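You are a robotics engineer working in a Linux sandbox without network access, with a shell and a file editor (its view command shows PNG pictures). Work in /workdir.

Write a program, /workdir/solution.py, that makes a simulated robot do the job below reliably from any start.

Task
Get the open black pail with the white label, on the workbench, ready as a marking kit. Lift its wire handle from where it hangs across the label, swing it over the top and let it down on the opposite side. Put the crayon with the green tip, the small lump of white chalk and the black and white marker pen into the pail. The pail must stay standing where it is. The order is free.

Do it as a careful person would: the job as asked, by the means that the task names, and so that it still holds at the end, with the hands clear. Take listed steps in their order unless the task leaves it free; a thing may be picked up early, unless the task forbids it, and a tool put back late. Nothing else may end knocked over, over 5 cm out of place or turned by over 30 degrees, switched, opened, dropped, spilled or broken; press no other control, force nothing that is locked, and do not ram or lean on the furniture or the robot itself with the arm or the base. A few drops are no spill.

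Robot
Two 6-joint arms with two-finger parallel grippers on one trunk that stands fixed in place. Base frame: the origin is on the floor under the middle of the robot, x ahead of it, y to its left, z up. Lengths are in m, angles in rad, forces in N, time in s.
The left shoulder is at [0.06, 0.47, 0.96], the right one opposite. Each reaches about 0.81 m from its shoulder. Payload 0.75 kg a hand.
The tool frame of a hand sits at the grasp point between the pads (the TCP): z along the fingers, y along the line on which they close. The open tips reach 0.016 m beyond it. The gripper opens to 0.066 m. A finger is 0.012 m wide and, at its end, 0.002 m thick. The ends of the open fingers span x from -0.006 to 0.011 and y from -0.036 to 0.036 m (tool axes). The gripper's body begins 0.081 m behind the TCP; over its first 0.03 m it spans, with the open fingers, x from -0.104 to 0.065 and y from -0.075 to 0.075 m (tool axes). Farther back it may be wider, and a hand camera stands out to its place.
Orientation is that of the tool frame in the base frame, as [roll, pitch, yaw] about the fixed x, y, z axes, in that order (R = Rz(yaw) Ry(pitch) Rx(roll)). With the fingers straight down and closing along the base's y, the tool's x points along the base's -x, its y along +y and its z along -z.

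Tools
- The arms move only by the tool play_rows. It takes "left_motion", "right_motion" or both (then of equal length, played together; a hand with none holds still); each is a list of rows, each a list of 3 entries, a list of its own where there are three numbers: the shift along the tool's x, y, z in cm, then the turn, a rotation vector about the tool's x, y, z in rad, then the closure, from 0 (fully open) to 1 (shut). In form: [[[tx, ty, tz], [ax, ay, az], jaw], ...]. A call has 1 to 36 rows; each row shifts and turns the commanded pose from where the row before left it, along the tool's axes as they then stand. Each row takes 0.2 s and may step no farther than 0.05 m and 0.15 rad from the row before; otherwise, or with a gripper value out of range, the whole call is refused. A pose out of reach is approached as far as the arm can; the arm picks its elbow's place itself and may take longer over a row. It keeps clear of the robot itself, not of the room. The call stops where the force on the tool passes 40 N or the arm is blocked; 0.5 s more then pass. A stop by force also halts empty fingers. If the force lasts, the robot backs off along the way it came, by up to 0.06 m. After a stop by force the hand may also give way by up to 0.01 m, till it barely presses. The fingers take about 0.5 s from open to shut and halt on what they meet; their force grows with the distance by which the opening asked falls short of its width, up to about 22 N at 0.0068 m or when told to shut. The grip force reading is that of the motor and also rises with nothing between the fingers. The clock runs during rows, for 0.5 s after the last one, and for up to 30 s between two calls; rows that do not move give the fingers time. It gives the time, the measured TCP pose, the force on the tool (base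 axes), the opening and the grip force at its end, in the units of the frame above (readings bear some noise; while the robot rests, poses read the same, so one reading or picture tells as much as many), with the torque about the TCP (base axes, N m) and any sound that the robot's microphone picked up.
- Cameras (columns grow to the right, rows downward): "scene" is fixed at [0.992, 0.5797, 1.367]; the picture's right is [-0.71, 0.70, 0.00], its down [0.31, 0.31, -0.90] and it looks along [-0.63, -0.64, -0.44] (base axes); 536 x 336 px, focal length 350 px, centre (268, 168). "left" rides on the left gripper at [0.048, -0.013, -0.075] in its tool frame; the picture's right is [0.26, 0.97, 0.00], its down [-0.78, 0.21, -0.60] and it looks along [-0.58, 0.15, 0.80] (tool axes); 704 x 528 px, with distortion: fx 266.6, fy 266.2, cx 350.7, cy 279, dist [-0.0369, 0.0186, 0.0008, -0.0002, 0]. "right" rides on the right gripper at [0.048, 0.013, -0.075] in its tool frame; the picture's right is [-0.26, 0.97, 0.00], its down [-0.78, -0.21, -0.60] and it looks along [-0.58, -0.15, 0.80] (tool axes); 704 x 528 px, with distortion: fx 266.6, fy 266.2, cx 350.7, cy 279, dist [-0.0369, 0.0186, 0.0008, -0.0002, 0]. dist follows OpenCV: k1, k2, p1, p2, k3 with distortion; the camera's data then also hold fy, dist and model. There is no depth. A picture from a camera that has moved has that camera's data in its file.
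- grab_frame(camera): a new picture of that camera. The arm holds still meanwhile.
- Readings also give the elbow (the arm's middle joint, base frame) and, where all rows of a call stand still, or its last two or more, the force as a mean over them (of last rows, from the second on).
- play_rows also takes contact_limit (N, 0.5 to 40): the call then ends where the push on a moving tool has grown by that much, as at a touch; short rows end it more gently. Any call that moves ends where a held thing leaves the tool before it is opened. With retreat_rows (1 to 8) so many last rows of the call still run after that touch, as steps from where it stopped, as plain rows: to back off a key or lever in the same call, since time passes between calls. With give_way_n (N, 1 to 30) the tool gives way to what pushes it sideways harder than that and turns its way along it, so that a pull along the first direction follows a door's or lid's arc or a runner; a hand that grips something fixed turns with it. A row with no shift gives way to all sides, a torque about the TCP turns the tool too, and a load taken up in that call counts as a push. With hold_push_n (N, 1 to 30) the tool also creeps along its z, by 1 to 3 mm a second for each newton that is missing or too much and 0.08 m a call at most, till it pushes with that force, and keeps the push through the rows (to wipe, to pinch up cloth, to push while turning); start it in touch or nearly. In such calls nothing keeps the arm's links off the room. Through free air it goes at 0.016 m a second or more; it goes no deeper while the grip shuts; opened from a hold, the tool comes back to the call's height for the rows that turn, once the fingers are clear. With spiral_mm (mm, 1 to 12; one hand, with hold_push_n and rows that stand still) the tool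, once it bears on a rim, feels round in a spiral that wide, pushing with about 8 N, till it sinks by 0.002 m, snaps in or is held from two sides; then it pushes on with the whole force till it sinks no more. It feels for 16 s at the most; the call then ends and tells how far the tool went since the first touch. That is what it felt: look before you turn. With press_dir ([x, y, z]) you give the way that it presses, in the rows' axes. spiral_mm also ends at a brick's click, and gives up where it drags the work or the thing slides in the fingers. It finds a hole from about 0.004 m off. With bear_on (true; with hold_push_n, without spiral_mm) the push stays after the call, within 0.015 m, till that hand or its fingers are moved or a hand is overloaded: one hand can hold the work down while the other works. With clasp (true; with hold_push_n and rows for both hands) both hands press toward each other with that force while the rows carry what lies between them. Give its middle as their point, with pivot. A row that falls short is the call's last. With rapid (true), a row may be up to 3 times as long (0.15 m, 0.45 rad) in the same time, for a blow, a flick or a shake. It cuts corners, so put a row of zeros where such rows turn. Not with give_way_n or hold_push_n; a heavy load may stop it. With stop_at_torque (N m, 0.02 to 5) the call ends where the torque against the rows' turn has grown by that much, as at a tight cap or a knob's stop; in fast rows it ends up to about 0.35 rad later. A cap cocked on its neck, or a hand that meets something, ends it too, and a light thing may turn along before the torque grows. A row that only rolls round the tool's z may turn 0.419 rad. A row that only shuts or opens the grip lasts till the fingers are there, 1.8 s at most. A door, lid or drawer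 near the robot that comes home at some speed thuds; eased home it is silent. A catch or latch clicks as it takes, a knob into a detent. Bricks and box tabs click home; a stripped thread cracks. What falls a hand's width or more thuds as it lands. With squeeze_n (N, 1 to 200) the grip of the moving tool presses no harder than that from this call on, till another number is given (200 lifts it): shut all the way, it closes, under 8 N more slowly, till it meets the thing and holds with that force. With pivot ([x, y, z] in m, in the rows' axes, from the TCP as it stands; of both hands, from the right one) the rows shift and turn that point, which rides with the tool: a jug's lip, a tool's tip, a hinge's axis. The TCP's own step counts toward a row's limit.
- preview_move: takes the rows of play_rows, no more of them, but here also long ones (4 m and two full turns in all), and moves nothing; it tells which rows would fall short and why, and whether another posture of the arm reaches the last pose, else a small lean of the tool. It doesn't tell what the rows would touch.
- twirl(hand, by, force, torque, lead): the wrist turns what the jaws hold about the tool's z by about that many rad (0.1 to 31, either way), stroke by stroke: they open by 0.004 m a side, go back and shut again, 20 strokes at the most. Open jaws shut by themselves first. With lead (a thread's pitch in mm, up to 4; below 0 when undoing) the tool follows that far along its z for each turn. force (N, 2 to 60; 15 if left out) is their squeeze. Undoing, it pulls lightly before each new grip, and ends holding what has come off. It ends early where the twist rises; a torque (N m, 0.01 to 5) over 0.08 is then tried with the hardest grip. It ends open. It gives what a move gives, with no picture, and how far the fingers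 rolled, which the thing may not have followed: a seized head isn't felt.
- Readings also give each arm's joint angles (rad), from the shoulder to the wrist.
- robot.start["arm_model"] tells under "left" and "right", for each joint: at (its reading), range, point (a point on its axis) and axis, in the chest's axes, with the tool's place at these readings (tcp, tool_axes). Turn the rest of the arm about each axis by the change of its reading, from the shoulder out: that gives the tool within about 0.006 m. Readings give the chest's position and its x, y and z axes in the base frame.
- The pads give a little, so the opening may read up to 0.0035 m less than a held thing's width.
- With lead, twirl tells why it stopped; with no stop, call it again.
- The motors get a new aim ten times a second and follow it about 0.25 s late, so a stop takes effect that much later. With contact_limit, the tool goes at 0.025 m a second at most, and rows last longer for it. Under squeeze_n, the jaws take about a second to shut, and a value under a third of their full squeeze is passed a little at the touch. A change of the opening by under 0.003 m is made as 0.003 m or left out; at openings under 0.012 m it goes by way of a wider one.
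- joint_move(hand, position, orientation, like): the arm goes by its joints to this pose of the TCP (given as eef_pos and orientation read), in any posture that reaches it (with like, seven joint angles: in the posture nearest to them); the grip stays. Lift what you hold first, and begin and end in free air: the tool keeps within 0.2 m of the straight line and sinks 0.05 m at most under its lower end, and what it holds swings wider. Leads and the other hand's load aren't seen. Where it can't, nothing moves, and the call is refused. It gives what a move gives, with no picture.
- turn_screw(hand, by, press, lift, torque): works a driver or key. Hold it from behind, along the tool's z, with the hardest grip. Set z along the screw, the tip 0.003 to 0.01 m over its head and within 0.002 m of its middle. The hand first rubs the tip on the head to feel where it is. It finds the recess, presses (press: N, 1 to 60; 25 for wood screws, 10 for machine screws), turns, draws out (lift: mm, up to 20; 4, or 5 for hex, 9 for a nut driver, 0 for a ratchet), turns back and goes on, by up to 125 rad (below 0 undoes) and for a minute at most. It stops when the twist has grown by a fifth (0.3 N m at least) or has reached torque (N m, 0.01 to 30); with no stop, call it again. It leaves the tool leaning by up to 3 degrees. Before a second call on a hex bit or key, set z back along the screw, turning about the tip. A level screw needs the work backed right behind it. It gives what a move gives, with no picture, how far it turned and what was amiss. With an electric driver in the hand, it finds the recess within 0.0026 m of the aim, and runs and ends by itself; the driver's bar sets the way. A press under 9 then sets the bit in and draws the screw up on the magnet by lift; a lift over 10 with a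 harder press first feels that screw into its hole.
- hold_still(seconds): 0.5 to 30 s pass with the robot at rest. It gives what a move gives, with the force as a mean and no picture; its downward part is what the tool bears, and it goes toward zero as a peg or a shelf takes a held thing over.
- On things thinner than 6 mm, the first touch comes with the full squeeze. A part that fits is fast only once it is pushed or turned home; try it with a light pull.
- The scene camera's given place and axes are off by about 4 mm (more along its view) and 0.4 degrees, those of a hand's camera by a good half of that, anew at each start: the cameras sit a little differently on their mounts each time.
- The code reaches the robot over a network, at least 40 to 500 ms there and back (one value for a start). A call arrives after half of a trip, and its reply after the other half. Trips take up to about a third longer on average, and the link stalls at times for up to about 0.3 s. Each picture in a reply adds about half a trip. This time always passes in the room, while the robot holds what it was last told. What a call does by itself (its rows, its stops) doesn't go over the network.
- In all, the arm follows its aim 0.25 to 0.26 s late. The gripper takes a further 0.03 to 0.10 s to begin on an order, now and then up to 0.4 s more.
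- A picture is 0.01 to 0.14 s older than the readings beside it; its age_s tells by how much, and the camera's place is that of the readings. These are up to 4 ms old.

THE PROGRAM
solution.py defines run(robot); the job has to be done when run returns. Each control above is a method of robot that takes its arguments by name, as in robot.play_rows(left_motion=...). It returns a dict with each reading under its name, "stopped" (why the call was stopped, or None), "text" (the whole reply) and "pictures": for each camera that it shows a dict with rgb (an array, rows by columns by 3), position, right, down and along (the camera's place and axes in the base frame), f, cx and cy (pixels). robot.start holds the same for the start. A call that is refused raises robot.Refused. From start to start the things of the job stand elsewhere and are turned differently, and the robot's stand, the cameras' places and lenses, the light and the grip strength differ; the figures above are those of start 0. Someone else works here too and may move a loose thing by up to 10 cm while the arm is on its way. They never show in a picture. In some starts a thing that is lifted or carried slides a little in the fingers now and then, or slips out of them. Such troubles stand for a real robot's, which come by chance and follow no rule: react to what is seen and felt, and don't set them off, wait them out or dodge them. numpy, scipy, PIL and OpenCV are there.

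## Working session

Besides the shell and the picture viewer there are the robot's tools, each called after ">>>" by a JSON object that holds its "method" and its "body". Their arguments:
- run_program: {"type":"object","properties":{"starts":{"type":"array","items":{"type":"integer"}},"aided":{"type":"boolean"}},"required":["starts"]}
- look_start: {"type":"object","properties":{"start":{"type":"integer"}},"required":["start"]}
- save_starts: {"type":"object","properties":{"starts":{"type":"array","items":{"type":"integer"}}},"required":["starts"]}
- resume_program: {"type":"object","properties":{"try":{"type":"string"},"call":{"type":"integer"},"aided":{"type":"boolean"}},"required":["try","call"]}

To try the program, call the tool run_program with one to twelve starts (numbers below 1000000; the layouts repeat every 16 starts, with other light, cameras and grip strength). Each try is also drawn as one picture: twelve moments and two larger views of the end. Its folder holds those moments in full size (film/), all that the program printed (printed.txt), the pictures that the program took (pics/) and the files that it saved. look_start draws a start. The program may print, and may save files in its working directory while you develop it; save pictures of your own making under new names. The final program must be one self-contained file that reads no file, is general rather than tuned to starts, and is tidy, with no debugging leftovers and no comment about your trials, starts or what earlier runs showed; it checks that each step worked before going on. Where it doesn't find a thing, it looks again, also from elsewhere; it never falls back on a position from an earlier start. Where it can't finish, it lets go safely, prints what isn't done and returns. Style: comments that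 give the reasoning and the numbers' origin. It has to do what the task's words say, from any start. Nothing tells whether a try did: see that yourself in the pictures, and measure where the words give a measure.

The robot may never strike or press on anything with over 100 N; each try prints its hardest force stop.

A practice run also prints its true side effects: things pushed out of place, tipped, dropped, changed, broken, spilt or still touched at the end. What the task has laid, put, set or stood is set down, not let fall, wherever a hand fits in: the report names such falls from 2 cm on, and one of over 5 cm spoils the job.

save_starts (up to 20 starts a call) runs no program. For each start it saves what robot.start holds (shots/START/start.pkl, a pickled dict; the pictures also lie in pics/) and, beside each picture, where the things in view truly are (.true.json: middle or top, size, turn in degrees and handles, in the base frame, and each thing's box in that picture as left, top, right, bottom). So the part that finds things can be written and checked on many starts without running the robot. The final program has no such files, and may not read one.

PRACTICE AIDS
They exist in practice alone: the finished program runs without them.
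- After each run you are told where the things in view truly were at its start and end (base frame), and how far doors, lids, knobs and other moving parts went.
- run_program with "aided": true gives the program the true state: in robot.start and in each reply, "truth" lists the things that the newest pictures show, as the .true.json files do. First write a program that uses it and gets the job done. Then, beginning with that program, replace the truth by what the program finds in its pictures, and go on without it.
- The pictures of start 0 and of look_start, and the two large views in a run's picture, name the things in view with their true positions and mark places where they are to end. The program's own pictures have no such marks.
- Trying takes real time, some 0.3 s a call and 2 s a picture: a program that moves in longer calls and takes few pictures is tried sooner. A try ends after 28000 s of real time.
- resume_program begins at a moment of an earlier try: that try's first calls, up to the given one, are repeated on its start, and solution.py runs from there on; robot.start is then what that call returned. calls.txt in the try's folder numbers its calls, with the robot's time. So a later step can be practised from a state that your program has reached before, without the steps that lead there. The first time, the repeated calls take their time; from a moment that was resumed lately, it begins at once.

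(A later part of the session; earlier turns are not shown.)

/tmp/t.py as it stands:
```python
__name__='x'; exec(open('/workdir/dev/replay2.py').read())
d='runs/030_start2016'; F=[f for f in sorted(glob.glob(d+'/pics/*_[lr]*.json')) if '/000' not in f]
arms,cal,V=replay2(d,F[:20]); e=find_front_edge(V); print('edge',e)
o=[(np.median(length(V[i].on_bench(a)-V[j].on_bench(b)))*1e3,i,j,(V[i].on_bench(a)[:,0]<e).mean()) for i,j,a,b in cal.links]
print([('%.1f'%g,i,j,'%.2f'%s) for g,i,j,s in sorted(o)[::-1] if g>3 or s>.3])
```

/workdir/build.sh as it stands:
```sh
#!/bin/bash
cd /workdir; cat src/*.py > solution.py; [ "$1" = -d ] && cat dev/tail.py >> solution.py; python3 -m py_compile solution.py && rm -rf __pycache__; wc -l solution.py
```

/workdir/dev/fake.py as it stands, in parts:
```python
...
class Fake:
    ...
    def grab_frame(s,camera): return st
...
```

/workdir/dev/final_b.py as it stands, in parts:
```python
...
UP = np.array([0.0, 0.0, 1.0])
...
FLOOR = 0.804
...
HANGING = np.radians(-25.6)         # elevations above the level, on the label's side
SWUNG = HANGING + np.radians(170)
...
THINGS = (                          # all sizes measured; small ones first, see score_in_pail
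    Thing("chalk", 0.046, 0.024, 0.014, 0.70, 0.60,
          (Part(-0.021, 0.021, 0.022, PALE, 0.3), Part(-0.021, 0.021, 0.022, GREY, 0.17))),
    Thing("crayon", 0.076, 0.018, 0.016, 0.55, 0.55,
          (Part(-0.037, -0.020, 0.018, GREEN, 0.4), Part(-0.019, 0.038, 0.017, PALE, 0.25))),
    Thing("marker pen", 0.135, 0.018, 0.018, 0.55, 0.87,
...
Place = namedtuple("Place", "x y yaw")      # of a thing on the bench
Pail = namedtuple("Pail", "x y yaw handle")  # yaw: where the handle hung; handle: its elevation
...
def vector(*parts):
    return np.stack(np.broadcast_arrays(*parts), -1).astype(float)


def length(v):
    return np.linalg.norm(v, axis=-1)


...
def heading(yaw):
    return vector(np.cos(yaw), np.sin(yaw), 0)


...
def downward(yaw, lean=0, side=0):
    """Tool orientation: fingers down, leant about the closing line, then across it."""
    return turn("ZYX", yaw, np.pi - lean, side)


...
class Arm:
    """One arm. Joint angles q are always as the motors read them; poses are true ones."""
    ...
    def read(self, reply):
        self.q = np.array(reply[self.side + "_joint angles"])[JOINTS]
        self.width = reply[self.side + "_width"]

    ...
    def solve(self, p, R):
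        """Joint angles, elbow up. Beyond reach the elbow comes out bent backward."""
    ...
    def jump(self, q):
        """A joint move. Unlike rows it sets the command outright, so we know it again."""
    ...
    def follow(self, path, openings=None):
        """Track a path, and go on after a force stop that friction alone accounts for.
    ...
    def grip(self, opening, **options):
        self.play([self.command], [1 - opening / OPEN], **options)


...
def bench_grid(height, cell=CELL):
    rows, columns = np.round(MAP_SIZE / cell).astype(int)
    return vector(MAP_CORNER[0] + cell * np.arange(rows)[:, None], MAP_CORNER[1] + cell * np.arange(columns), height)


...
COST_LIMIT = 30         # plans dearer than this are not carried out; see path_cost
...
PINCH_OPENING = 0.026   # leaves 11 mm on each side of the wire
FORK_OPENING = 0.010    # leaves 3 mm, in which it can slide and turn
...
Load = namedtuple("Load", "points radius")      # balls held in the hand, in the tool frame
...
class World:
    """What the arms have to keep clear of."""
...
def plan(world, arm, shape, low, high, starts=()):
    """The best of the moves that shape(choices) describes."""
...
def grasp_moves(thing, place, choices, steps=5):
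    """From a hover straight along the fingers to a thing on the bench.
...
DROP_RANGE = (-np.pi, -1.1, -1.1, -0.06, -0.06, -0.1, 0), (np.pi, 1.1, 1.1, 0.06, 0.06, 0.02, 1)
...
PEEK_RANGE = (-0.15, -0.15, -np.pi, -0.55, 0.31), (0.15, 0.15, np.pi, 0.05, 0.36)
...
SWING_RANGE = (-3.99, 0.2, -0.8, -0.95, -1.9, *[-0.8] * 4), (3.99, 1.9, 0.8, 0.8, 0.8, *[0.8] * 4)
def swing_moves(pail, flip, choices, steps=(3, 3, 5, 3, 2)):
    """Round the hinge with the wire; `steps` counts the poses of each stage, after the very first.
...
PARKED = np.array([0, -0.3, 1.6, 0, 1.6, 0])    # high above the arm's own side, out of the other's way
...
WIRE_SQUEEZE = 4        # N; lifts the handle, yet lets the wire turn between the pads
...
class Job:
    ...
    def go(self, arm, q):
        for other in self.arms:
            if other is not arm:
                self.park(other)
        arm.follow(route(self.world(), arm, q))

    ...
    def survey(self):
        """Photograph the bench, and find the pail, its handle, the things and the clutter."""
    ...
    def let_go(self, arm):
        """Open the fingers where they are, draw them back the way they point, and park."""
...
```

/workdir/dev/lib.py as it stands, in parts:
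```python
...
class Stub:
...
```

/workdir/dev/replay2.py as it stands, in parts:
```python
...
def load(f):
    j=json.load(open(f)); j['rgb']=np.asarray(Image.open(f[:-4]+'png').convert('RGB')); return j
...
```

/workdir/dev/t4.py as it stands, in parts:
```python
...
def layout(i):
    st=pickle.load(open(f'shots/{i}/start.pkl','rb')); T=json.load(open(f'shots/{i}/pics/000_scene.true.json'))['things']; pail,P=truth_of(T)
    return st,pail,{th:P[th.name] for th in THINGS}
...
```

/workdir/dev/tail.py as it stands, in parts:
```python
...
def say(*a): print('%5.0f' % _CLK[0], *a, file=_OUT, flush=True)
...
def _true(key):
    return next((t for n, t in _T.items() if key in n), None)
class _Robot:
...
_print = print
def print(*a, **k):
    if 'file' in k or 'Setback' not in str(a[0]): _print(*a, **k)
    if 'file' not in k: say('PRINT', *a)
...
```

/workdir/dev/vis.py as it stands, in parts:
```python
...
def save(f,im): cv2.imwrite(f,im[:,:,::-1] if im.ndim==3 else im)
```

```bash
cd /workdir && cat > dev/shifts.py <<'E'
import glob,pickle,numpy as np,re
rows=[]
for f in sorted(glob.glob('runs/0[23]*_*/log.pkl')):
    if f[5:8] in('026',) or int(f[5:8])<23: continue
    try: L=pickle.load(open(f,'rb'))['looks']
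    except Exception as e: continue
    P=[l['truth'].get('primer pail') for l in L]; P=[p for p in P if p]
    H=[l['truth'].get('wire handle of the pail') for l in L]; H=[h for h in H if h]
    if not P or not H or H[-1]['now']<100: continue
    d=(np.array(P[-1]['centre'])-P[0]['centre'])[:2]; a=H[0]['axis']; yaw=np.arctan2(a[0],-a[1]); c,s=np.cos(yaw),np.sin(yaw)
    n=int(f.split('start')[1].split('/')[0]); t=open(f.replace('log.pkl','out.txt')).read()
    pl=sorted(re.findall(r'plan swing (\w) (\S+) (\[.*?\])',t),key=lambda x:float(x[1]))[:1]
    rows.append((n%16,n,'%.1f mm  to label %.1f  side %.1f'%(1e3*np.hypot(*d),1e3*(d@[c,s]),1e3*(d@[-s,c])),pl and ' '.join(pl[0]))); del L
for r in sorted(rows): print(*r)
E
python3 dev/shifts.py; grep -h EXP runs/022_start15/out.txt; grep -A8 'wire n=1 ' runs/024_start47/out.txt runs/033_start79/out.txt runs/025_start63/out.txt | cut -d- -f2- | cut -c1-130
```

```text
0 32 0.0 mm  to label 0.0  side 0.0 l 2.7 [-1.58  0.51 -0.02  0.01 -0.49 -0.34 -0.3  -0.18 -0.17]
0 48 1.0 mm  to label -0.9  side -0.5 l 2.6 [-1.59  0.53  0.12 -0.01  0.11 -0.35 -0.29 -0.07 -0.08]
0 64 1.0 mm  to label 0.9  side 0.5 l 2.6 [-1.71  0.51  0.08  0.06  0.14 -0.36 -0.31 -0.03 -0.02]
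0 80 2.2 mm  to label -2.2  side -0.0 l 3.0 [-1.79  0.51  0.26 -0.18 -0.33 -0.35 -0.33 -0.21 -0.23]
0 2016 1.0 mm  to label -0.9  side -0.5 l 2.6 [-1.88  0.52  0.1   0.12 -0.18 -0.34 -0.32 -0.02 -0.02]
1 33 2.2 mm  to label 1.8  side -1.4 l 3.6 [ 0.8   0.62  0.04 -0.54 -1.51  0.51  0.39  0.04  0.06]
1 49 5.8 mm  to label 5.8  side -0.6 l 3.5 [ 0.76  0.6  -0.08 -0.56 -1.44  0.52  0.48  0.09  0.06]
1 65 4.2 mm  to label 4.0  side -1.4 l 3.6 [ 0.33  0.7  -0.03 -0.49 -1.44  0.43  0.41 -0.28 -0.29]
2 34 1.0 mm  to label -0.9  side 0.4 l 1.7 [-0.69  0.68  0.11 -0.12 -0.72  0.03  0.04 -0.51 -0.59]
2 50 1.4 mm  to label -1.3  side -0.6 l 1.5 [-0.8   0.59  0.09 -0.09 -0.92  0.03  0.05 -0.47 -0.51]
3 35 1.0 mm  to label 0.8  side 0.6 r 1.8 [ 0.95  0.63 -0.   -0.06  0.09  0.39  0.38  0.39  0.4 ]
3 51 2.2 mm  to label -2.0  side 0.9 r 2.2 [ 0.59  0.64 -0.03  0.   -0.81  0.4   0.41  0.39  0.42]
4 52 5.0 mm  to label -2.7  side -4.2 r 3.7 [-1.79  0.6   0.04  0.06 -0.04 -0.55 -0.48 -0.05 -0.04]
5 37 1.4 mm  to label 0.4  side -1.3 r 2.5 [ 2.    0.49  0.03 -0.   -0.39  0.42  0.37  0.08  0.08]
6 38 2.8 mm  to label -2.8  side 0.4 l 0.9 [ 0.83  0.57  0.15 -0.03 -0.74  0.07  0.07  0.3   0.32]
6 54 7.1 mm  to label 6.2  side 3.4 l 1.0 [ 0.85  0.76  0.1   0.07 -0.3  -0.03  0.    0.33  0.37]
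6 70 3.6 mm  to label 3.6  side 0.2 l 0.8 [ 0.98  0.51 -0.   -0.02 -0.12 -0.   -0.01  0.43  0.44]
7 55 1.0 mm  to label -0.5  side 0.9 l 2.2 [ 0.28  0.68  0.23 -0.24 -1.09  0.    0.04  0.49  0.56]
8 56 4.0 mm  to label 3.4  side 2.0 l 1.3 [-1.61  0.53  0.01  0.02  0.3   0.02  0.01  0.08  0.11]
9 57 1.0 mm  to label -0.5  side 0.9 l 3.2 [ 1.93  0.62 -0.03 -0.27 -0.68 -0.17 -0.18  0.41  0.56]
9 73 1.4 mm  to label -1.4  side 0.4 l 3.3 [ 1.41  0.66  0.14 -0.04 -0.33 -0.12 -0.07  0.59  0.66]
10 42 0.0 mm  to label 0.0  side 0.0 r 4.4 [-1.85  0.54 -0.02 -0.07 -0.03 -0.53 -0.46 -0.44 -0.46]
10 58 1.0 mm  to label -0.8  side -0.6 r 4.9 [-1.73  0.63  0.02  0.12 -0.12 -0.59 -0.52 -0.46 -0.51]
11 43 1.0 mm  to label -0.5  side 0.9 r 2.1 [ 1.57  0.6   0.33  0.13 -0.47 -0.1  -0.08  0.2   0.22]
12 44 5.4 mm  to label 2.5  side -4.7 l 2.9 [ 0.67  0.67  0.12 -0.37 -1.34  0.09  0.04 -0.61 -0.58]
13 45 3.2 mm  to label -3.2  side -0.1 r 2.9 [ 1.47  0.67  0.1   0.02 -0.37 -0.19 -0.17  0.5   0.53]
13 61 1.0 mm  to label -0.9  side -0.3 r 3.4 [ 1.62  0.69  0.32 -0.07 -0.48 -0.16 -0.12  0.48  0.54]
14 46 6.7 mm  to label -6.7  side -0.3 l 1.1 [ 0.48  0.65  0.05 -0.01 -0.94 -0.09 -0.11  0.34  0.36]
15 47 6.3 mm  to label 4.7  side 4.2 l 6.6 [-0.06  1.17  0.22 -0.88 -1.86  0.11  0.08 -0.26 -0.23]
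15 47 8.6 mm  to label -8.4  side 1.9 r 4.4 [ 1.89  0.61  0.06 -0.22 -1.03 -0.03 -0.04  0.61  0.73]
15 63 1.4 mm  to label -1.3  side 0.5 r 4.8 [ 1.97  0.63  0.16 -0.44 -0.84 -0.01 -0.01  0.59  0.76]
15 79 1.0 mm  to label -0.9  side -0.4 r 4.4 [ 1.19  0.64  0.21 -0.16 -0.76  0.01  0.04  0.66  0.75]
  111 EXP fwd (0, 0) -0:0/0.7 50:0/0.4 133:0/10.4 163:2/0.0 170:2/25.9 total 2 mm 2 deg
  136 EXP rev (0, 0) 166:-4/0.0 133:-5/0.0 47:-5/10.0 6:-6/0.0 -0:-6/25.9 total 6 mm 1 deg
  162 EXP fwd (5, 0) 4:0/0.0 51:-1/0.0 134:-1/10.0 163:3/0.0 170:3/25.9 total 3 mm 1 deg
  189 EXP rev (5, 0) 166:-3/0.0 133:-7/0.4 48:-7/10.0 8:-9/0.0 -0:-9/25.9 total 10 mm 0 deg
  215 EXP fwd (-5, 0) -0:0/0.7 47:2/0.7^1 134:2/10.7 164:-1/0.0^1 170:-2/25.9 total 4 mm 4 deg
  242 EXP rev (-5, 0) 168:-3/1.9 135:-10/0.0 47:-10/10.0 7:-12/0.0 -0:-10/25.9 total 11 mm 0 deg
  267 EXP fwd (0, 5) 1:0/3.3 49:-1/1.9 132:-1/9.6 161:-1/0.0^1 170:-2/25.9 total 2 mm 3 deg
  292 EXP rev (0, 5) 167:-4/0.0 133:-5/0.0 48:-5/10.0 6:-7/0.0 -0:-7/25.9 total 9 mm 1 deg
  318 EXP fwd (0, -5) 0:-0/0.0 52:1/0.0 136:1/10.0 165:2/0.0 170:2/25.9 total 3 mm 3 deg
  344 EXP rev (0, -5) 166:-4/0.0 133:-3/0.0 47:-3/10.0 7:-4/0.0 -0:-4/25.9 total 6 mm 2 deg
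  370 EXP fwd (5, 5) 4:-1/1.5 52:-3/1.5 132:-3/10.4 162:-3/0.0 170:-3/25.9 total 3 mm 1 deg
  396 EXP rev (5, 5) 167:-5/0.0 133:-5/0.0 47:-5/10.0 7:-5/0.0 -0:-5/25.9 total 5 mm 1 deg
26 0.43 [ 0.5 -0.3] dyaw 1.1 now -0.0
  401   follow swing call 144 miss [ 1.3  3.9 -0.7] 0.8deg w 0.0261
  404   grip 0.0035
  407   follow swing call 146 miss [ 0.7 -1.7  4.2] 0.6deg w 0.0035
  413   follow swing call 148 miss [-1.   1.8 -0.3] 0.5deg w 0.0093
  414   grip 0.0000
  416   follow swing call 150 miss [-1.1 -1.8 -0. ] 0.7deg w 0.0000
  418   follow swing call 151 miss [-2.6 -2.4 -6.8] 1.0deg w 0.0261
  420   follow swing call 152 miss [-0.7  0.7  6.1] 0.9deg w 0.0261
-
26 0.40 [0.9 0.4] dyaw 2.4 now -0.0
  262   follow swing call 108 miss [ 0.3 -1.3 -2.7] 0.7deg w 0.0259
  264   grip 0.0034
  267   follow swing call 110 miss [-1.6  0.9 -1.8] 0.3deg w 0.0034
  272   follow swing call 112 miss [ 1.5 -1.5 -1.3] 0.4deg w 0.0104
  273   grip 0.0000
  275   follow swing call 114 miss [ 1.5 -2.3 -1.1] 0.4deg w 0.0000
  277   follow swing call 115 miss [ 0.7 -0.6 -2.8] 0.9deg w 0.0259
  278   follow swing call 116 miss [-0.9  1.2  2.3] 0.2deg w 0.0259
-
26 0.38 [2.  1.5] dyaw 3.2 now -0.0
  591   follow swing call 243 miss [-0.6 -0.1 -2.6] 0.5deg w 0.0265
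  594   grip 0.0035
  596   follow swing call 245 miss [-2.1  1.7 -0.3] 0.6deg w 0.0035
  602   follow swing call 247 miss [ 0.7 -2.4 -1.9] 0.7deg w 0.0105
  603   grip 0.0000
  605   follow swing call 249 miss [ 0.6 -1.4 -0.2] 0.7deg w 0.0000
  606   follow swing call 250 miss [ 0.   0.4 -3.3] 0.4deg w 0.0259
  608   follow swing call 251 miss [-0.7 -0.2  0.5] 0.2deg w 0.0259
```

```bash
cd /workdir && head -c 1500 dev/lib.py; for t in t4 t7 t8 t10; do echo "--- $t"; cat dev/$t.py | cut -c1-220 | head -30; done; python3 - <<'E'
import json,numpy as np
for n in range(16):
    T=json.load(open(f'shots/{n}/pics/000_scene.true.json'))['things']
    p=next(t for t in T if t['name']=='primer pail'); h=next((t for t in T if 'wire' in t['name']),None)
    print(n,p['centre'][:2],h and round(np.degrees(np.arctan2(h['axis'][0],-h['axis'][1]))))
E
```

```text
import glob,pickle,time,sys,os
sys.path.insert(0,'/workdir/dev')
exec(''.join(open(f).read() for f in sorted(glob.glob('/workdir/src/*.py'))))
from vis import mont,save,poly
np.set_printoptions(suppress=True,linewidth=220,precision=3)
class Stub:
    def __init__(s,st): s.start=st
def truth_of(T):
    T={t['name']:t for t in T}; h=T['wire handle of the pail']; P={}
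    for th in THINGS:
        t=[t for n,t in T.items() if th.name in n]
        if t: P[th.name]=Place(*t[0]['centre'][:2],np.radians(t[0]['yaw']))
    return Pail(*h['pivot'][:2],np.arctan2(h['axis'][0],-h['axis'][1]),HANGING),P
def wrap(a,p=2*np.pi): return (a+p/2)%p-p/2
--- t4
from lib import *
from functools import partial
import json
def layout(i):
    st=pickle.load(open(f'shots/{i}/start.pkl','rb')); T=json.load(open(f'shots/{i}/pics/000_scene.true.json'))['things']; pail,P=truth_of(T)
    return st,pail,{th:P[th.name] for th in THINGS}
if __name__=='__main__':
  for i in map(int,sys.argv[1:]):
    st,pail,P=layout(i); arms=[Arm(Stub(st),h) for h in('left','right')]; cl=np.zeros(bench_grid(0).shape[:2],np.uint8); t0=time.time(); out=[]
    for th,pl in P.items():
        W=World(pail,cl,{k:v for k,v in P.items() if k is not th}); sh=partial(grasp_moves,th,pl)
        g=min((plan(W,a,sh,*GRASP_RANGE) for a in arms),key=lambda p:p.cost); q,m=unfold(g,sh)
        load=Load(m.load.points[0,0],th.width/2); W=World(pail,cl,{},hollow=True); sh=partial(drop_moves,pail,load,th.width+.036,m.R[0,0])
        d=plan(W,g.arm,sh,*DROP_RANGE); q2,m2=unfold(d,sh)
        v=plan(World(pail,cl,P),g.arm,partial(sight_moves,vector(pl.x,pl.y,BENCH),g.arm.mount,m.R[0,0],pail),*CLOSE_UP_RANGE); k=plan(World(pail,cl,P),g.arm,partial(sight_moves,vector(pail.x,pail.y,FLOOR),g.arm.mount,m2.
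        print('  sight %.1f'%v.cost,v.choice.round(2),'peek %.1f'%k.cost,end=' | ')
        print(i,'%-6s'%th.name[:6],g.arm.side[0],'%5.1f'%g.cost,np.degrees(g.choice[:3]).round().astype(int),g.choice[3:].round(3),'q2 %.2f'%q[:,2].min(),'| drop %.1f'%d.cost,'tilt %.0f'%np.degrees(np.arccos(-m2.R[0,0,2,
    t1=time.time(); W=World(pail,cl,{},handle=False); res=[]
    for a in arms:
        for flip in(0,1):
            sh=partial(swing_moves,pail,flip); res.append((plan(W,a,sh,*SWING_RANGE),sh))
    s,sh=min(res,key=lambda r:r[0].cost); q,m=unfold(s,sh)
    print(i,'swing yaw %.0f'%np.degrees(pail.yaw),[round(float(r[0].cost),1) for r in res],np.floor(s.choice[0])+.5,np.degrees(s.choice[1:]).round().astype(int),'q2 %.2f gap %.3f'%(q[:,2].min(),W.arm_gap(s.arm,q,m.openin
--- t7
# how often is a thing that was moved by up to 10 cm beyond the grasp planner?
from t4 import *
from multiprocessing import Pool
files=sorted(glob.glob('dev/cache/*.pkl'))
def one(i):
    g=np.random.default_rng(i); f=files[i%len(files)]; m=pickle.load(open(f,'rb'))[0]; n=int(f.split('start')[1][:-4])%16
    st,_,_=layout(n); arms=[Arm(Stub(st),h) for h in('left','right')]; pail=Pail(*m['pail']); col,kn=m['col'].astype(np.float32),np.float32(m['kn'])
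    P={th:find_thing(th,col,kn)[0][1] for th in THINGS}; cl=find_clutter(col,P); th=THINGS[g.integers(3)]; rest={k:v for k,v in P.items() if k is not th}; near=closeness(cl|footprints(rest,0))
    while True:
        pl=Place(*(np.array(P[th][:2])+g.uniform(.05,.1)*heading(g.uniform(0,7))[:2]),P[th].yaw+g.uniform(-.5,.5)); A=axis_points(th,pl)
        gp=length(A[:,:2]-pail[:2]).min()-FOOT_RADIUS-th.width/2; gc=(1-on_map(near,A)).min()-th.width/2
        if gp>.005 and gc>.005 and A[:,0].min()>m['fe']+.015: break
    W=World(pail,cl,rest); sh=partial(grasp_moves,th,pl); b=min((plan(W,a,sh,*GRASP_RANGE) for a in arms),key=lambda p:p.cost)
    D=min(length(np.array(pl[:2])-a.shoulder[:2]) for a in arms); d=v=np.inf
    if b.cost<COST_LIMIT:
        q,mv=unfold(b,sh); d=plan(World(pail,cl,rest,hollow=True),b.arm,partial(drop_moves,pail,Load(mv.load.points[0,0],th.width/2),mv.opening.item(),mv.R[0,0]),*DROP_RANGE).cost
        v=plan(World(pail,cl,{**rest,th:pl}),b.arm,partial(sight_moves,vector(pl.x,pl.y,BENCH),b.arm.mount,mv.R[0,0],pail),*CLOSE_UP_RANGE).cost
    return i,n,th.name[:6],*np.round(pl,2),round(gp*1e3),round(gc*1e3),round(D,2),round(min(b.cost,999),1),round(min(d,999),1),round(min(v,999),1)
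if __name__=='__main__':
    R=Pool(2).map(one,range(int(sys.argv[1]))); pickle.dump(R,open('/tmp/t7.pkl','wb'))
    print('n',len(R),'bad',sum(max(r[-3:])>COST_LIMIT for r in R),'grasp>12',sum(r[-3]>12 for r in R))
    for r in sorted(R,key=lambda r:r[6]):
        if max(r[-3:])>22: print(*r)
--- t8
# grasp plans for things lying near the pail
from t4 import *
from multiprocessing import Pool
cl=np.zeros(bench_grid(0).shape[:2],np.uint8)
def show(tag,st,pail,th,pl):
    arms=[Arm(Stub(st),h) for h in('left','right')]; W=World(pail,cl,{}); sh=partial(grasp_moves,th,pl)
    b=min((plan(W,a,sh,*GRASP_RANGE) for a in arms),key=lambda p:p.cost); q,m=unfold(b,sh); c=b.choice
    return '%s %-6s %s %5.1f skew %3.0f lean %3.0f side %3.0f off %4.1f open %.0f gap %.0f step %.0f'%(tag,th.name[:6],b.arm.side[0],min(b.cost,999),np.degrees(wrap(c[0],np.pi)),*np.degrees(c[1:3]),c[3],m.opening[0,0]*1e
def lay(i):
    st,pail,P=layout(i); return '\n'.join(show(i,st,pail,th,pl) for th,pl in P.items())
def near(a):
    k,gap,az,rel=a; st,pail,P=layout(2); th=THINGS[k]; d=heading(np.radians(az)); yaw=np.radians(az+90+rel); r=.08
    while length(axis_points(th,pl:=Place(*(pail[:2]+r*d[:2]),yaw))[:,:2]-pail[:2]).min()-th.width/2-FOOT_RADIUS<gap/1e3: r+=.001
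    return show('gap %d az %4d'%(gap,az),st,pail,th,pl)
if __name__=='__main__':
    P=Pool(2)
    for l in P.imap(lay,(15,9,1,0)): print(l)
    for l in P.imap(near,[(k,g,az,0) for k in (0,1,2) for g in (5,25) for az in (0,50,100,180)]): print(l)
--- t10
exec(open('/workdir/dev/replay.py').read())
from multiprocessing import Pool
def one(d):
    arms,cal,V=replay(d,10); res=np.zeros(10)
    for i,j,a,b in cal.links:
        g=np.median(length(V[i].on_bench(a)-V[j].on_bench(b)))*1e3; res[i]=max(res[i],g); res[j]=max(res[j],g)
    drift=[np.degrees(angle_between(v.mount[1],v.arm.mount[1])) for v in V]
    return '%s jit %s res %s %s'%(d[5:],(np.array([np.degrees(length(v.jitter[3:])) for v in V])*100).round().astype(int),res.round(1),'edge %.3f %.3f links %d sup %s'%(cal.front_edge,find_front_edge(V),len(cal.links),[c
if __name__=='__main__':
    for l in Pool(3).imap(one,sys.argv[1:]): print(l)
0 [0.522, 0.074] -117
1 [0.444, 0.131] 154
2 [0.47, 0.045] -159
3 [0.457, -0.004] 141
4 [0.441, 0.06] -20
5 [0.416, -0.035] 117
6 [0.393, 0.052] 53
7 [0.446, -0.002] 63
8 [0.433, 0.139] -121
9 [0.501, -0.039] 61
10 [0.54, 0.082] -38
11 [0.466, -0.002] 153
12 [0.434, 0.093] 174
13 [0.495, 0.013] 160
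14 [0.391, 0.03] 61
15 [0.528, 0.076] 157
```

```bash
cd /workdir && cat > dev/t12.py <<'E'
# can the swing, the drops and the look inside be planned for any pail place and handle direction?
from t4 import *
from multiprocessing import Pool
st,_,_=layout(2); cl=np.zeros(bench_grid(0).shape[:2],np.uint8)
def one(i):
    g=np.random.default_rng(i); arms=[Arm(Stub(st),h) for h in('left','right')]
    for a in arms: a.errors[:6]=np.radians(g.normal(0,1,6)*[1,.5,.5,2,1,1])
    pail=Pail(g.uniform(.38,.56),g.uniform(-.07,.16),g.uniform(-np.pi,np.pi),HANGING); W=World(pail,cl,{},handle=False)
    c=[plan(W,a,partial(swing_moves,pail,f),*SWING_RANGE).cost for a in arms for f in(0,1)]
    pk=[plan(World(pail,cl,{}),a,partial(sight_moves,vector(pail.x,pail.y,FLOOR),a.mount,downward(0),None),*PEEK_RANGE).cost for a in arms]
    dr=[]
    for a,th in zip(arms,(THINGS[2],THINGS[1])):
        m=grasp_moves(th,Place(.5,0,0),np.array([[0,0,0,0,.015]])); 
        dr.append(plan(World(pail,cl,{},hollow=True),a,partial(drop_moves,pail,Load(m.load.points[0,0],th.width/2),m.opening[0,0],m.R[0,0]),*DROP_RANGE).cost)
    return round(pail.x,2),round(pail.y,2),round(np.degrees(pail.yaw)),round(min(min(c),999),1),sum(x<COST_LIMIT for x in c),*[round(min(x,999),1) for x in pk+dr]
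if __name__=='__main__':
    R=np.array(Pool(3).map(one,range(int(sys.argv[1]))),float); np.save('/tmp/t12.npy',R)
    print('n',len(R),'swing bad',(R[:,3]>COST_LIMIT).sum(),'quantiles',np.quantile(R[:,3],[.5,.9,.99]),'peek bad',(R[:,5:7]>COST_LIMIT).sum(0),'drop bad',(R[:,7:]>COST_LIMIT).sum(0))
    for r in R[np.argsort(-R[:,[3,5,6,7,8]].max(1))[:16]]: print(*r)
E
cd /workdir && time python3 dev/t12.py 150
```

```text
Still running in the background as job /tmp/bash_jobs.1000/cc16c490a0de (pid 26665).
```

```bash
J=/tmp/bash_jobs.1000/cc16c490a0de; ls $J; cat $J/rc $J/stdout $J/stderr 2>/dev/null; ps aux --sort=-%cpu | head -5 | cut -c1-140; nproc
```

```text
pid
stderr
stdout
waiter
USER       PID %CPU %MEM    VSZ   RSS TTY      STAT START   TIME COMMAND
root     26265  0.4  0.0      0     0 ?        I    00:21   0:08 [kdamond.0]
2
```

```bash
J=/tmp/bash_jobs.1000/cc16c490a0de; cat $J/stdout $J/stderr; cd /workdir; md5sum solution.py dev/final_b.py runs/036_start215/solution.py; grep -nE "open\(|pickle|truth|print\(" solution.py; grep -niE "\bstarts? [0-9]|trial|earlier run|debug|TODO" solution.py; cat runs/03[456]_*/printed.txt; grep -H . runs/03[456]_*/printed.txt | cut -d/ -f2,3
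```

```text
n 150 swing bad 0 quantiles [ 2.9    6.83  12.108] peek bad [0 9] drop bad [0 0]
0.55 0.16 59.0 1.3 2.0 4.3 845.0 6.1 11.1
0.55 0.15 18.0 4.7 2.0 4.3 709.4 7.0 17.8
0.55 0.15 -172.0 3.4 2.0 4.4 604.1 6.7 9.9
0.55 0.14 78.0 1.4 2.0 4.3 559.0 6.6 14.6
0.56 0.13 47.0 1.9 2.0 4.5 490.1 6.2 8.7
0.53 0.15 -95.0 2.9 2.0 4.2 430.9 6.1 8.4
0.54 0.13 161.0 5.7 3.0 4.3 423.1 6.1 8.6
0.56 0.12 -167.0 3.4 2.0 4.5 397.6 6.1 8.5
0.53 0.14 -71.0 8.1 2.0 4.2 365.6 6.1 8.4
0.55 0.11 174.0 6.1 4.0 4.5 25.3 6.2 8.1
0.54 0.02 -8.0 21.3 3.0 4.8 5.0 6.6 6.9
0.55 0.03 -86.0 12.5 4.0 4.8 5.2 6.9 7.2
0.53 -0.06 83.0 11.7 4.0 5.3 4.6 7.8 5.2
0.53 0.13 169.0 4.9 4.0 4.2 11.6 6.2 8.3
0.5 0.14 -102.0 2.1 2.0 3.8 10.6 6.2 8.0
0.55 0.1 -176.0 4.4 2.0 4.6 10.1 6.3 7.9

real	13m10.123s
user	22m55.971s
sys	1m39.319s
573b68804eb202968e580af49b8d47a2  solution.py
573b68804eb202968e580af49b8d47a2  dev/final_b.py
573b68804eb202968e580af49b8d47a2  runs/036_start215/solution.py
1298:            print(f"Setback: {setback}.")
1332:                print(f"Not done: the {thing.name} is not seen to be in the pail.")
1334:            print("Not done: the handle is not seen to be on the far side.")
1336:            print(f"Not done: the pail stands {distance(self.pail, self.home):.2f} m from where it stood.")
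Setback: the chalk is not between the fingers.
Setback: the marker pen is not between the fingers.
Setback: the right arm stopped in row 9 (right hand): the held thing left the tool; the commanded pose is now the measured one.
Setback: the marker pen is not between the fingers.
Setback: the marker pen does not show in the pail.
Setback: the chalk is not between the fingers.
034_start201/printed.txt:Setback: the chalk is not between the fingers.
034_start202/printed.txt:Setback: the marker pen is not between the fingers.
034_start203/printed.txt:Setback: the right arm stopped in row 9 (right hand): the held thing left the tool; the commanded pose is now the measured one.
035_start208/printed.txt:Setback: the marker pen is not between the fingers.
035_start208/printed.txt:Setback: the marker pen does not show in the pail.
036_start215/printed.txt:Setback: the chalk is not between the fingers.
```

```bash
cd /workdir
cat > dev/exp_stage.py <<'E'

def _truth(J):
    r = J.robot.r.grab_frame(camera='scene'); T = {t['name']: t for t in r['truth']}
    for n, t in T.items(): _T[n] = t
    h = _true('wire handle'); return np.array(_true('primer pail')['centre']), np.arctan2(h['axis'][0], -h['axis'][1]), h['now']
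def _exp(J):
    for a in J.arms: a.jump(PARKED)
    J.survey(); c0, y0, _ = _truth(J); P0 = J.pail
    J.places = {}
    world = J.world(handle=False)
    [plan(world, J.arms[1], partial(swing_moves, J.pail, flip), *SWING_RANGE) for flip in (0, 1)]
    swing, flip = min(((plan(world, arm, partial(swing_moves, J.pail, flip), *SWING_RANGE), flip) for arm in J.arms[:1] for flip in (0, 1)), key=lambda o: o[0].cost)
    arm = swing.arm
    for dz, dx in EXPS:
      for rev in (0, 1):
        c, y, now = _truth(J)
        if (now > 90) != rev or length(c - c0) > .04: continue
        J.pail = Pail(P0.x + c[0] - c0[0], P0.y + c[1] - c0[1], P0.yaw + y - y0, SWUNG if rev else HANGING)
        steps = 6, 10, 16, 8, 5
        m = swing_moves(J.pail, flip, swing.choice[None], steps=steps)
        path = arm.solve(m.p + (dz * 1e-3 * UP + dx * 1e-3 * heading(J.pail.yaw)) * (1 - rev), m.R)[0]
        if rev: path, steps = np.delete(path, 40, 0)[::-1], (5, 7, 16, 10, 6)
        way_in, lifting, over, lowering, way_out = np.split(path, np.cumsum(steps[:-1]) + 1)
        log = []
        def note(tag):
            if rev and tag != 'out': return
            c1, y1, n1 = _truth(J); log.append('%s %.0f:%.0f,%.0f/%.1f' % (tag, n1, (c1 - c) @ heading(y) * 1e3, (c1 - c) @ heading(y + np.pi / 2) * 1e3, arm.width * 1e3) + ('^%.0f' % ((c1[2] - .889) * 1e3) if c1[2] > .8895 else '')); return c1, y1
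        try:
            arm.grip(PINCH_OPENING)
            if length(arm.q - way_in[0]) > .3: J.go(arm, way_in[0])
            arm.follow(way_in); arm.grip(0, squeeze_n=WIRE_SQUEEZE); note('pinch')
            arm.follow(lifting); note('lift'); arm.grip(FORK_OPENING)
            arm.follow(over); note('over'); arm.grip(0, squeeze_n=WIRE_SQUEEZE); note('shut')
            arm.follow(lowering[:-1]); note('low')
            arm.follow(lowering[-1:], np.array([PINCH_OPENING])); note('open'); arm.follow(way_out)
        except Setback as e:
            log.append('LOST'); J.let_go(arm)
        c1, y1 = note('out')
        say('EXP', 'rev' if rev else 'fwd', (dz, dx), ' | '.join(log), 'total %.0f mm %.0f deg' % (length(c1 - c) * 1e3, np.degrees(y1 - y)))
EXPS = [(0, 0), (4, 0), (-4, 0), (0, 4), (0, -4)]
def run(robot):
    for t in robot.start.get('truth') or []: _T[t['name']] = t
    _J.append(Job(_Robot(robot)))
    try: _exp(_J[0])
    except BaseException: say(traceback.format_exc()); _print('CRASH')
E
./build.sh -d && cat dev/exp_stage.py >> solution.py
```

```text
1418 solution.py
```

>>> {"method": "run_program", "body": {"starts": [207,49,44], "aided": true}}

```text
start 207: the program ran to its end; ended at 215 s after 139 calls; force stops 0; side effects: none; picture: runs/037_start207/film.png
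truly, at the start (base frame, m): wire handle of the pail middle [0.47, 0.1, 0.919], turned to -0.0 degrees (shut 0.0, open 170.0); marking crayon middle [0.554, -0.215, 0.808], turned -168.0 degrees; primer pail middle [0.528, 0.076, 0.889], turned 4.0 degrees; lump of chalk middle [0.5, -0.319, 0.807], turned 57.0 degrees; marker pen middle [0.558, 0.2, 0.809], turned -171.0 degrees
truly, at the end (base frame, m): wire handle of the pail middle [0.533, 0.054, 0.99], turned to 170.0 degrees (shut 0.0, open 170.0); marking crayon middle [0.554, -0.215, 0.808], turned -168.0 degrees; primer pail middle [0.488, 0.088, 0.889], turned -10.0 degrees; lump of chalk middle [0.5, -0.319, 0.807], turned 57.0 degrees; marker pen middle [0.558, 0.2, 0.809], turned -171.0 degrees; short strap of the nutless bracket middle [0.743, 0.121, 0.826], turned -6.0 degrees; M8 nut middle [0.676, -0.087, 0.857], turned 4.0 degrees; nutless bracket middle [0.751, 0.124, 0.832], turned -6.0 degrees; long strap of the nutless bracket middle [0.75, 0.128, 0.832], turned -6.0 degrees; M8 nut middle [0.692, -0.057, 0.826], turned 4.0 degrees; M8 nut middle [0.676, 0.317, 0.857], turned 8.0 degrees; long strap of the bolted bracket middle [0.747, -0.073, 0.832], turned 4.0 degrees; short strap of the bolted bracket middle [0.741, -0.081, 0.826], turned 4.0 degrees; bolted bracket middle [0.749, -0.076, 0.832], turned 4.0 degrees; M8 nut middle [0.787, -0.05, 0.826], turned 4.0 degrees; M8 nut middle [0.689, 0.349, 0.826], turned 8.0 degrees
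truly, parts that move: wire handle of the pail turns from 0 (shut) to 170 (open) degrees: -0 at the start, -0 to 170 on the way, 170 at the end; vice jaw slides from 0 (shut) to 80 (open) mm: -0 at the start, -0 to -0 on the way, -0 at the end; vice screw bar turns from 0 (shut) to 200 (open) degrees: -0 at the start, -0 to -0 on the way, -0 at the end; left bench drawer slides from 0 (shut) to 330 (open) mm: 0 at the start, 0 to 0 on the way, 0 at the end; right bench drawer slides from 0 (shut) to 330 (open) mm: 0 at the start, 0 to 0 on the way, 0 at the end

start 49: the program ran to its end; ended at 253 s after 122 calls; force stops 0; side effects: none; picture: runs/037_start49/film.png
truly, at the start (base frame, m): wire handle of the pail middle [0.387, 0.158, 0.919], turned to -0.0 degrees (shut 0.0, open 170.0); marking crayon middle [0.565, -0.264, 0.808], turned 78.0 degrees; primer pail middle [0.444, 0.131, 0.889], turned 1.0 degrees; lump of chalk middle [0.609, -0.062, 0.807], turned -75.0 degrees; marker pen middle [0.56, 0.377, 0.809], turned 110.0 degrees; vice jaw middle [0.385, -0.65, 0.87], slid to -0.0 (shut 0.0, open 0.08); vice screw bar middle [0.31, -0.65, 0.846], turned to -0.0 degrees (shut 0.0, open 200.0)
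truly, at the end (base frame, m): wire handle of the pail middle [0.354, 0.183, 0.919], turned to -0.0 degrees (shut 0.0, open 170.0); marking crayon middle [0.565, -0.264, 0.808], turned 78.0 degrees; primer pail middle [0.412, 0.159, 0.889], turned 4.0 degrees; lump of chalk middle [0.609, -0.062, 0.807], turned -75.0 degrees; marker pen middle [0.56, 0.377, 0.809], turned 110.0 degrees; vice jaw middle [0.385, -0.65, 0.87], slid to -0.0 (shut 0.0, open 0.08); vice screw bar middle [0.31, -0.65, 0.846], turned to -0.0 degrees (shut 0.0, open 200.0); left bench drawer middle [0.533, 0.43, 0.686], slid to 0.0 (shut 0.0, open 0.33)
truly, parts that move: wire handle of the pail turns from 0 (shut) to 170 (open) degrees: -0 at the start, -0 to 170 on the way, -0 at the end; vice jaw slides from 0 (shut) to 80 (open) mm: -0 at the start, -0 to -0 on the way, -0 at the end; vice screw bar turns from 0 (shut) to 200 (open) degrees: -0 at the start, -0 to -0 on the way, -0 at the end; left bench drawer slides from 0 (shut) to 330 (open) mm: 0 at the start, 0 to 0 on the way, 0 at the end; right bench drawer slides from 0 (shut) to 330 (open) mm: 0 at the start, 0 to 0 on the way, 0 at the end

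start 44: the program ran to its end; ended at 296 s after 178 calls; force stops 0; side effects: none; picture: runs/037_start44/film.png
truly, at the start (base frame, m): wire handle of the pail middle [0.372, 0.1, 0.919], turned to -0.0 degrees (shut 0.0, open 170.0); marking crayon middle [0.441, -0.292, 0.808], turned -61.0 degrees; primer pail middle [0.434, 0.093, 0.889], turned 20.0 degrees; lump of chalk middle [0.541, -0.081, 0.807], turned -22.0 degrees; marker pen middle [0.503, 0.323, 0.809], turned 162.0 degrees
truly, at the end (base frame, m): wire handle of the pail middle [0.342, 0.109, 0.919], turned to -0.0 degrees (shut 0.0, open 170.0); marking crayon middle [0.441, -0.292, 0.808], turned -61.0 degrees; primer pail middle [0.404, 0.1, 0.889], turned 19.0 degrees; lump of chalk middle [0.541, -0.081, 0.807], turned -22.0 degrees; marker pen middle [0.503, 0.323, 0.809], turned 162.0 degrees; vice jaw middle [0.335, -0.7, 0.87], slid to -0.0 (shut 0.0, open 0.08); vice screw bar middle [0.26, -0.7, 0.846], turned to -0.0 degrees (shut 0.0, open 200.0); left bench drawer middle [0.483, 0.38, 0.686], slid to 0.0 (shut 0.0, open 0.33); M8 nut middle [0.626, -0.087, 0.857], turned 4.0 degrees
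truly, parts that move: wire handle of the pail turns from 0 (shut) to 170 (open) degrees: -0 at the start, -0 to 170 on the way, -0 at the end; vice jaw slides from 0 (shut) to 80 (open) mm: -0 at the start, -0 to -0 on the way, -0 at the end; vice screw bar turns from 0 (shut) to 200 (open) degrees: -0 at the start, -0 to -0 on the way, -0 at the end; left bench drawer slides from 0 (shut) to 330 (open) mm: 0 at the start, 0 to 0 on the way, 0 at the end; right bench drawer slides from 0 (shut) to 330 (open) mm: 0 at the start, 0 to 0 on the way, 0 at the end
```

```bash
cd /workdir && cp dev/final_b.py solution.py; for d in runs/037_*; do echo $d; grep -E "EXP|plan swing|Error|rim n=10|wire n=10" $d/out.txt | cut -c1-260; done
```

```text
runs/037_start207
   55 rim n=10 0.61 vs truth [ 2.  -3.6] vs last None
   55 wire n=10 el=-26 0.47 [-1.1  1.7] dyaw 1.5 now -0.0
   55 plan swing r 7.9 [ 1.71  1.01  0.4  -0.05 -0.89  0.1   0.09  0.67  0.74]
   55 plan swing r 5.8 [ 1.65  0.71 -0.17 -0.18 -0.52  0.1  -0.02  0.58  0.8 ]
   55 plan swing l 7.8 [ 0.64  0.61 -0.25 -0.95 -1.9   0.41  0.39 -0.25 -0.2 ]
   55 plan swing l 7.8 [-1.28  0.49 -0.01 -0.59 -1.55 -0.8  -0.72 -0.31 -0.32]
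   94 EXP fwd (0, 0) pinch 1:0,0/3.4 | lift 50:0,-1/3.4 | over 132:0,-1/10.5 | shut 129:0,-1/0.0 | low 161:1,0/0.0 | open 170:1,0/25.8 | out 170:1,0/25.8 total 1 mm -1 deg
  113 EXP rev (0, 0) out -0:10,2/25.8 total 10 mm -2 deg
  134 EXP fwd (4, 0) pinch 5:-0,1/3.4 | lift 52:1,0/3.4 | over 131:1,0/10.5 | shut 128:0,0/0.0 | low 161:1,0/0.0 | open 170:1,0/25.8 | out 170:1,0/25.8 total 1 mm 0 deg
  153 EXP rev (4, 0) out -0:9,4/25.8 total 10 mm -1 deg
  174 EXP fwd (-4, 0) pinch -0:0,0/3.4 | lift 48:-4,0/3.7 | over 128:-4,0/9.2 | shut 126:-4,0/0.0 | low 160:6,-5/0.0 | open 170:7,-5/25.8 | out 170:7,-5/25.8 total 9 mm -7 deg
  193 EXP rev (-4, 0) out -0:7,4/25.5 total 8 mm -1 deg
  214 EXP fwd (0, 4) pinch 2:0,0/3.7 | lift 50:1,-1/3.7 | over 130:1,-1/9.5 | shut 127:-1,-1/0.0 | low 158:3,3/0.0 | open 170:5,3/25.8 | out 170:5,3/25.8 total 6 mm -2 deg
runs/037_start44
   57 rim n=10 0.63 vs truth [-1.7  1.1] vs last None
   57 wire n=10 el=-26 0.48 [-1.9  1.6] dyaw 1.0 now -0.0
   57 plan swing r 6.7 [ 1.88  1.04  0.41 -0.08 -0.37 -0.14 -0.09  0.73  0.79]
   57 plan swing r 5.1 [ 1.26  0.76  0.53 -0.08 -0.45 -0.1  -0.04  0.66  0.77]
   57 plan swing l 2.6 [-0.58  0.71  0.12 -0.2  -1.19  0.41  0.37 -0.32 -0.32]
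   57 plan swing l 5.7 [-0.77  1.48  0.48 -0.11 -1.14  0.13  0.13 -0.42 -0.38]
  104 EXP fwd (0, 0) pinch 1:0,0/3.4 | lift 50:-1,1/3.4 | over 133:-1,1/10.4 | shut 131:-1,1/0.0 | low 165:2,-2/0.0 | open 170:2,-2/25.9 | out 170:2,-2/25.9 total 3 mm -1 deg
  124 EXP rev (0, 0) out -0:3,0/25.7 total 3 mm 1 deg
  147 EXP fwd (4, 0) pinch 4:-2,1/3.4 | lift 51:0,0/3.4 | over 133:0,0/10.4 | shut 130:0,0/0.2 | low 166:2,-1/0.0 | open 170:2,-1/25.9 | out 170:2,-1/25.9 total 2 mm 1 deg
  167 EXP rev (4, 0) out -0:-1,2/26.5 total 2 mm 1 deg
  190 EXP fwd (-4, 0) pinch -0:1,0/3.4^1 | lift 48:1,0/3.2 | over 134:1,0/10.3 | shut 132:1,0/0.0 | low 168:7,-4/0.0 | open 170:7,-4/25.9 | out 170:7,-4/25.9 total 9 mm -2 deg
  212 EXP rev (-4, 0) out -0:7,2/25.9 total 7 mm 0 deg
  234 EXP fwd (0, 4) pinch 1:0,0/3.4 | lift 48:-2,-0/3.4 | over 131:-2,-0/10.4 | shut 128:-2,-0/0.0 | low 163:2,-2/0.0 | open 170:2,-3/25.9 | out 170:2,-3/25.9 total 4 mm -2 deg
  254 EXP rev (0, 4) out -0:4,2/25.6 total 4 mm 1 deg
  276 EXP fwd (0, -4) pinch 2:1,0/0.2 | lift 51:3,-1/0.0 | over 137:3,-1/10.1 | shut 135:3,-1/0.0 | low 167:0,-1/0.0 | open 170:-1,-1/25.9 | out 170:-1,-1/25.9 total 1 mm -1 deg
  296 EXP rev (0, -4) out -0:5,2/25.7 total 5 mm 1 deg
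runs/037_start49
   65 rim n=10 0.58 vs truth [0.9 6.5] vs last None
   65 wire n=10 el=-26 0.47 [-1.7  1.3] dyaw 0.6 now -0.0
   65 plan swing r 11.6 [ 2.24  0.42  0.08 -0.43 -0.71  0.09 -0.01  0.25  0.37]
   65 plan swing r 4.3 [ 1.06  0.61 -0.04  0.03 -0.31  0.3   0.21  0.52  0.58]
   65 plan swing l 3.4 [ 0.84  0.61  0.01 -0.51 -1.48  0.54  0.44 -0.16 -0.15]
   65 plan swing l 5.1 [-0.88  1.31  0.29 -0.5  -1.41  0.12  0.15  0.08  0.09]
  118 EXP fwd (0, 0) pinch 1:0,0/3.8 | lift 48:-3,-0/3.8 | over 130:-2,0/9.5 | shut 128:-3,-0/0.0 | low 160:2,-1/0.0 | open 170:2,-1/25.8 | out 170:2,-1/25.8 total 2 mm -1 deg
  143 EXP rev (0, 0) out -0:10,-1/25.8 total 10 mm 1 deg
  172 EXP fwd (4, 0) pinch 3:-1,-0/3.4 | lift 50:0,-1/3.4 | over 132:0,-1/10.6 | shut 130:0,-1/0.0 | low 163:1,-2/0.0 | open 170:2,-1/25.8 | out 170:2,-1/25.8 total 2 mm -1 deg
  196 EXP rev (4, 0) out -0:8,-3/26.2 total 8 mm 2 deg
  225 EXP fwd (-4, 0) pinch -0:0,0/3.4 | lift 46:-4,2/3.4 | over 129:-4,2/10.6 | shut 126:-4,2/0.0 | low 163:6,-3/0.0 | open 170:6,-4/25.8 | out 170:6,-4/25.8 total 7 mm -3 deg
  249 EXP rev (-4, 0) out -0:13,-1/25.8 total 13 mm 3 deg
```

```bash
cd /workdir && md5sum solution.py; for d in runs/022_*; do echo $d $(grep 'plan swing' $d/out.txt | sort -k5 -n | head -1 | cut -c17-); grep -E "EXP fwd" $d/out.txt | cut -c11-150; done
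```

```text
573b68804eb202968e580af49b8d47a2  solution.py
runs/022_start1 l 4.7 [ 0.64 0.58 0.11 -0.47 -1.44 0.59 0.57 -0.42 -0.43]
fwd (0, 0) 1:0/3.6 47:3/3.6 130:3/10.4 163:-4/0.0 170:-6/26.0 total 7 mm -1 deg
fwd (5, 0) 2:1/3.6 51:-1/3.6 132:-1/10.4 164:-2/0.0 170:-4/26.0 total 4 mm -1 deg
fwd (-5, 0) -0:-2/3.6^2 46:-0/3.6 131:-0/10.4 164:-8/0.0 170:-8/26.0 total 9 mm -5 deg
fwd (0, 5) 1:1/3.8 46:4/3.8 126:4/9.6 161:-9/0.0 170:-9/26.0 total 9 mm -3 deg
fwd (0, -5) 2:0/1.0 50:1/0.8 133:1/9.6 164:-1/0.0 170:-1/26.0 total 3 mm -1 deg
fwd (5, 5) 42:-1/0.0 42:-1/0.0 42:-1/10.0 42:-1/0.0 42:-1/26.0 total 1 mm 0 deg
runs/022_start15 r 6.2 [ 1.67 0.56 -0.18 -0.35 -1.02 -0.05 0. 0.53 0.73]
fwd (0, 0) -0:0/0.7 50:0/0.4 133:0/10.4 163:2/0.0 170:2/25.9 total 2 mm 2 deg
fwd (5, 0) 4:0/0.0 51:-1/0.0 134:-1/10.0 163:3/0.0 170:3/25.9 total 3 mm 1 deg
fwd (-5, 0) -0:0/0.7 47:2/0.7^1 134:2/10.7 164:-1/0.0^1 170:-2/25.9 total 4 mm 4 deg
fwd (0, 5) 1:0/3.3 49:-1/1.9 132:-1/9.6 161:-1/0.0^1 170:-2/25.9 total 2 mm 3 deg
fwd (0, -5) 0:-0/0.0 52:1/0.0 136:1/10.0 165:2/0.0 170:2/25.9 total 3 mm 3 deg
fwd (5, 5) 4:-1/1.5 52:-3/1.5 132:-3/10.4 162:-3/0.0 170:-3/25.9 total 3 mm 1 deg
runs/022_start7 l 2.8 [ 0.41 0.63 -0.09 -0.33 -1.48 -0.02 0.01 0.44 0.42]
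fwd (0, 0) -0:0/3.4 50:1/3.8 131:1/9.1 163:-1/0.0 170:-2/25.8 total 4 mm 3 deg
fwd (5, 0) 5:1/1.1 52:-3/1.1 133:-3/10.3 164:-1/0.4 170:-1/26.2 total 1 mm 2 deg
fwd (-5, 0) -0:-1/3.4 47:0/1.5 131:0/9.1 164:-4/0.0 170:-4/25.8 total 5 mm 4 deg
fwd (0, 5) 1:1/3.4 49:1/3.4 128:1/9.1 162:-5/0.0 170:-6/25.8 total 7 mm 3 deg
fwd (0, -5) 2:1/0.0 50:-1/0.0 134:-1/9.9 163:4/0.0 170:4/25.8 total 4 mm 2 deg
fwd (5, 5) 4:1/3.4 51:-1/3.4 129:-1/10.6 160:-1/0.0 170:-1/25.8 total 1 mm 2 deg
```

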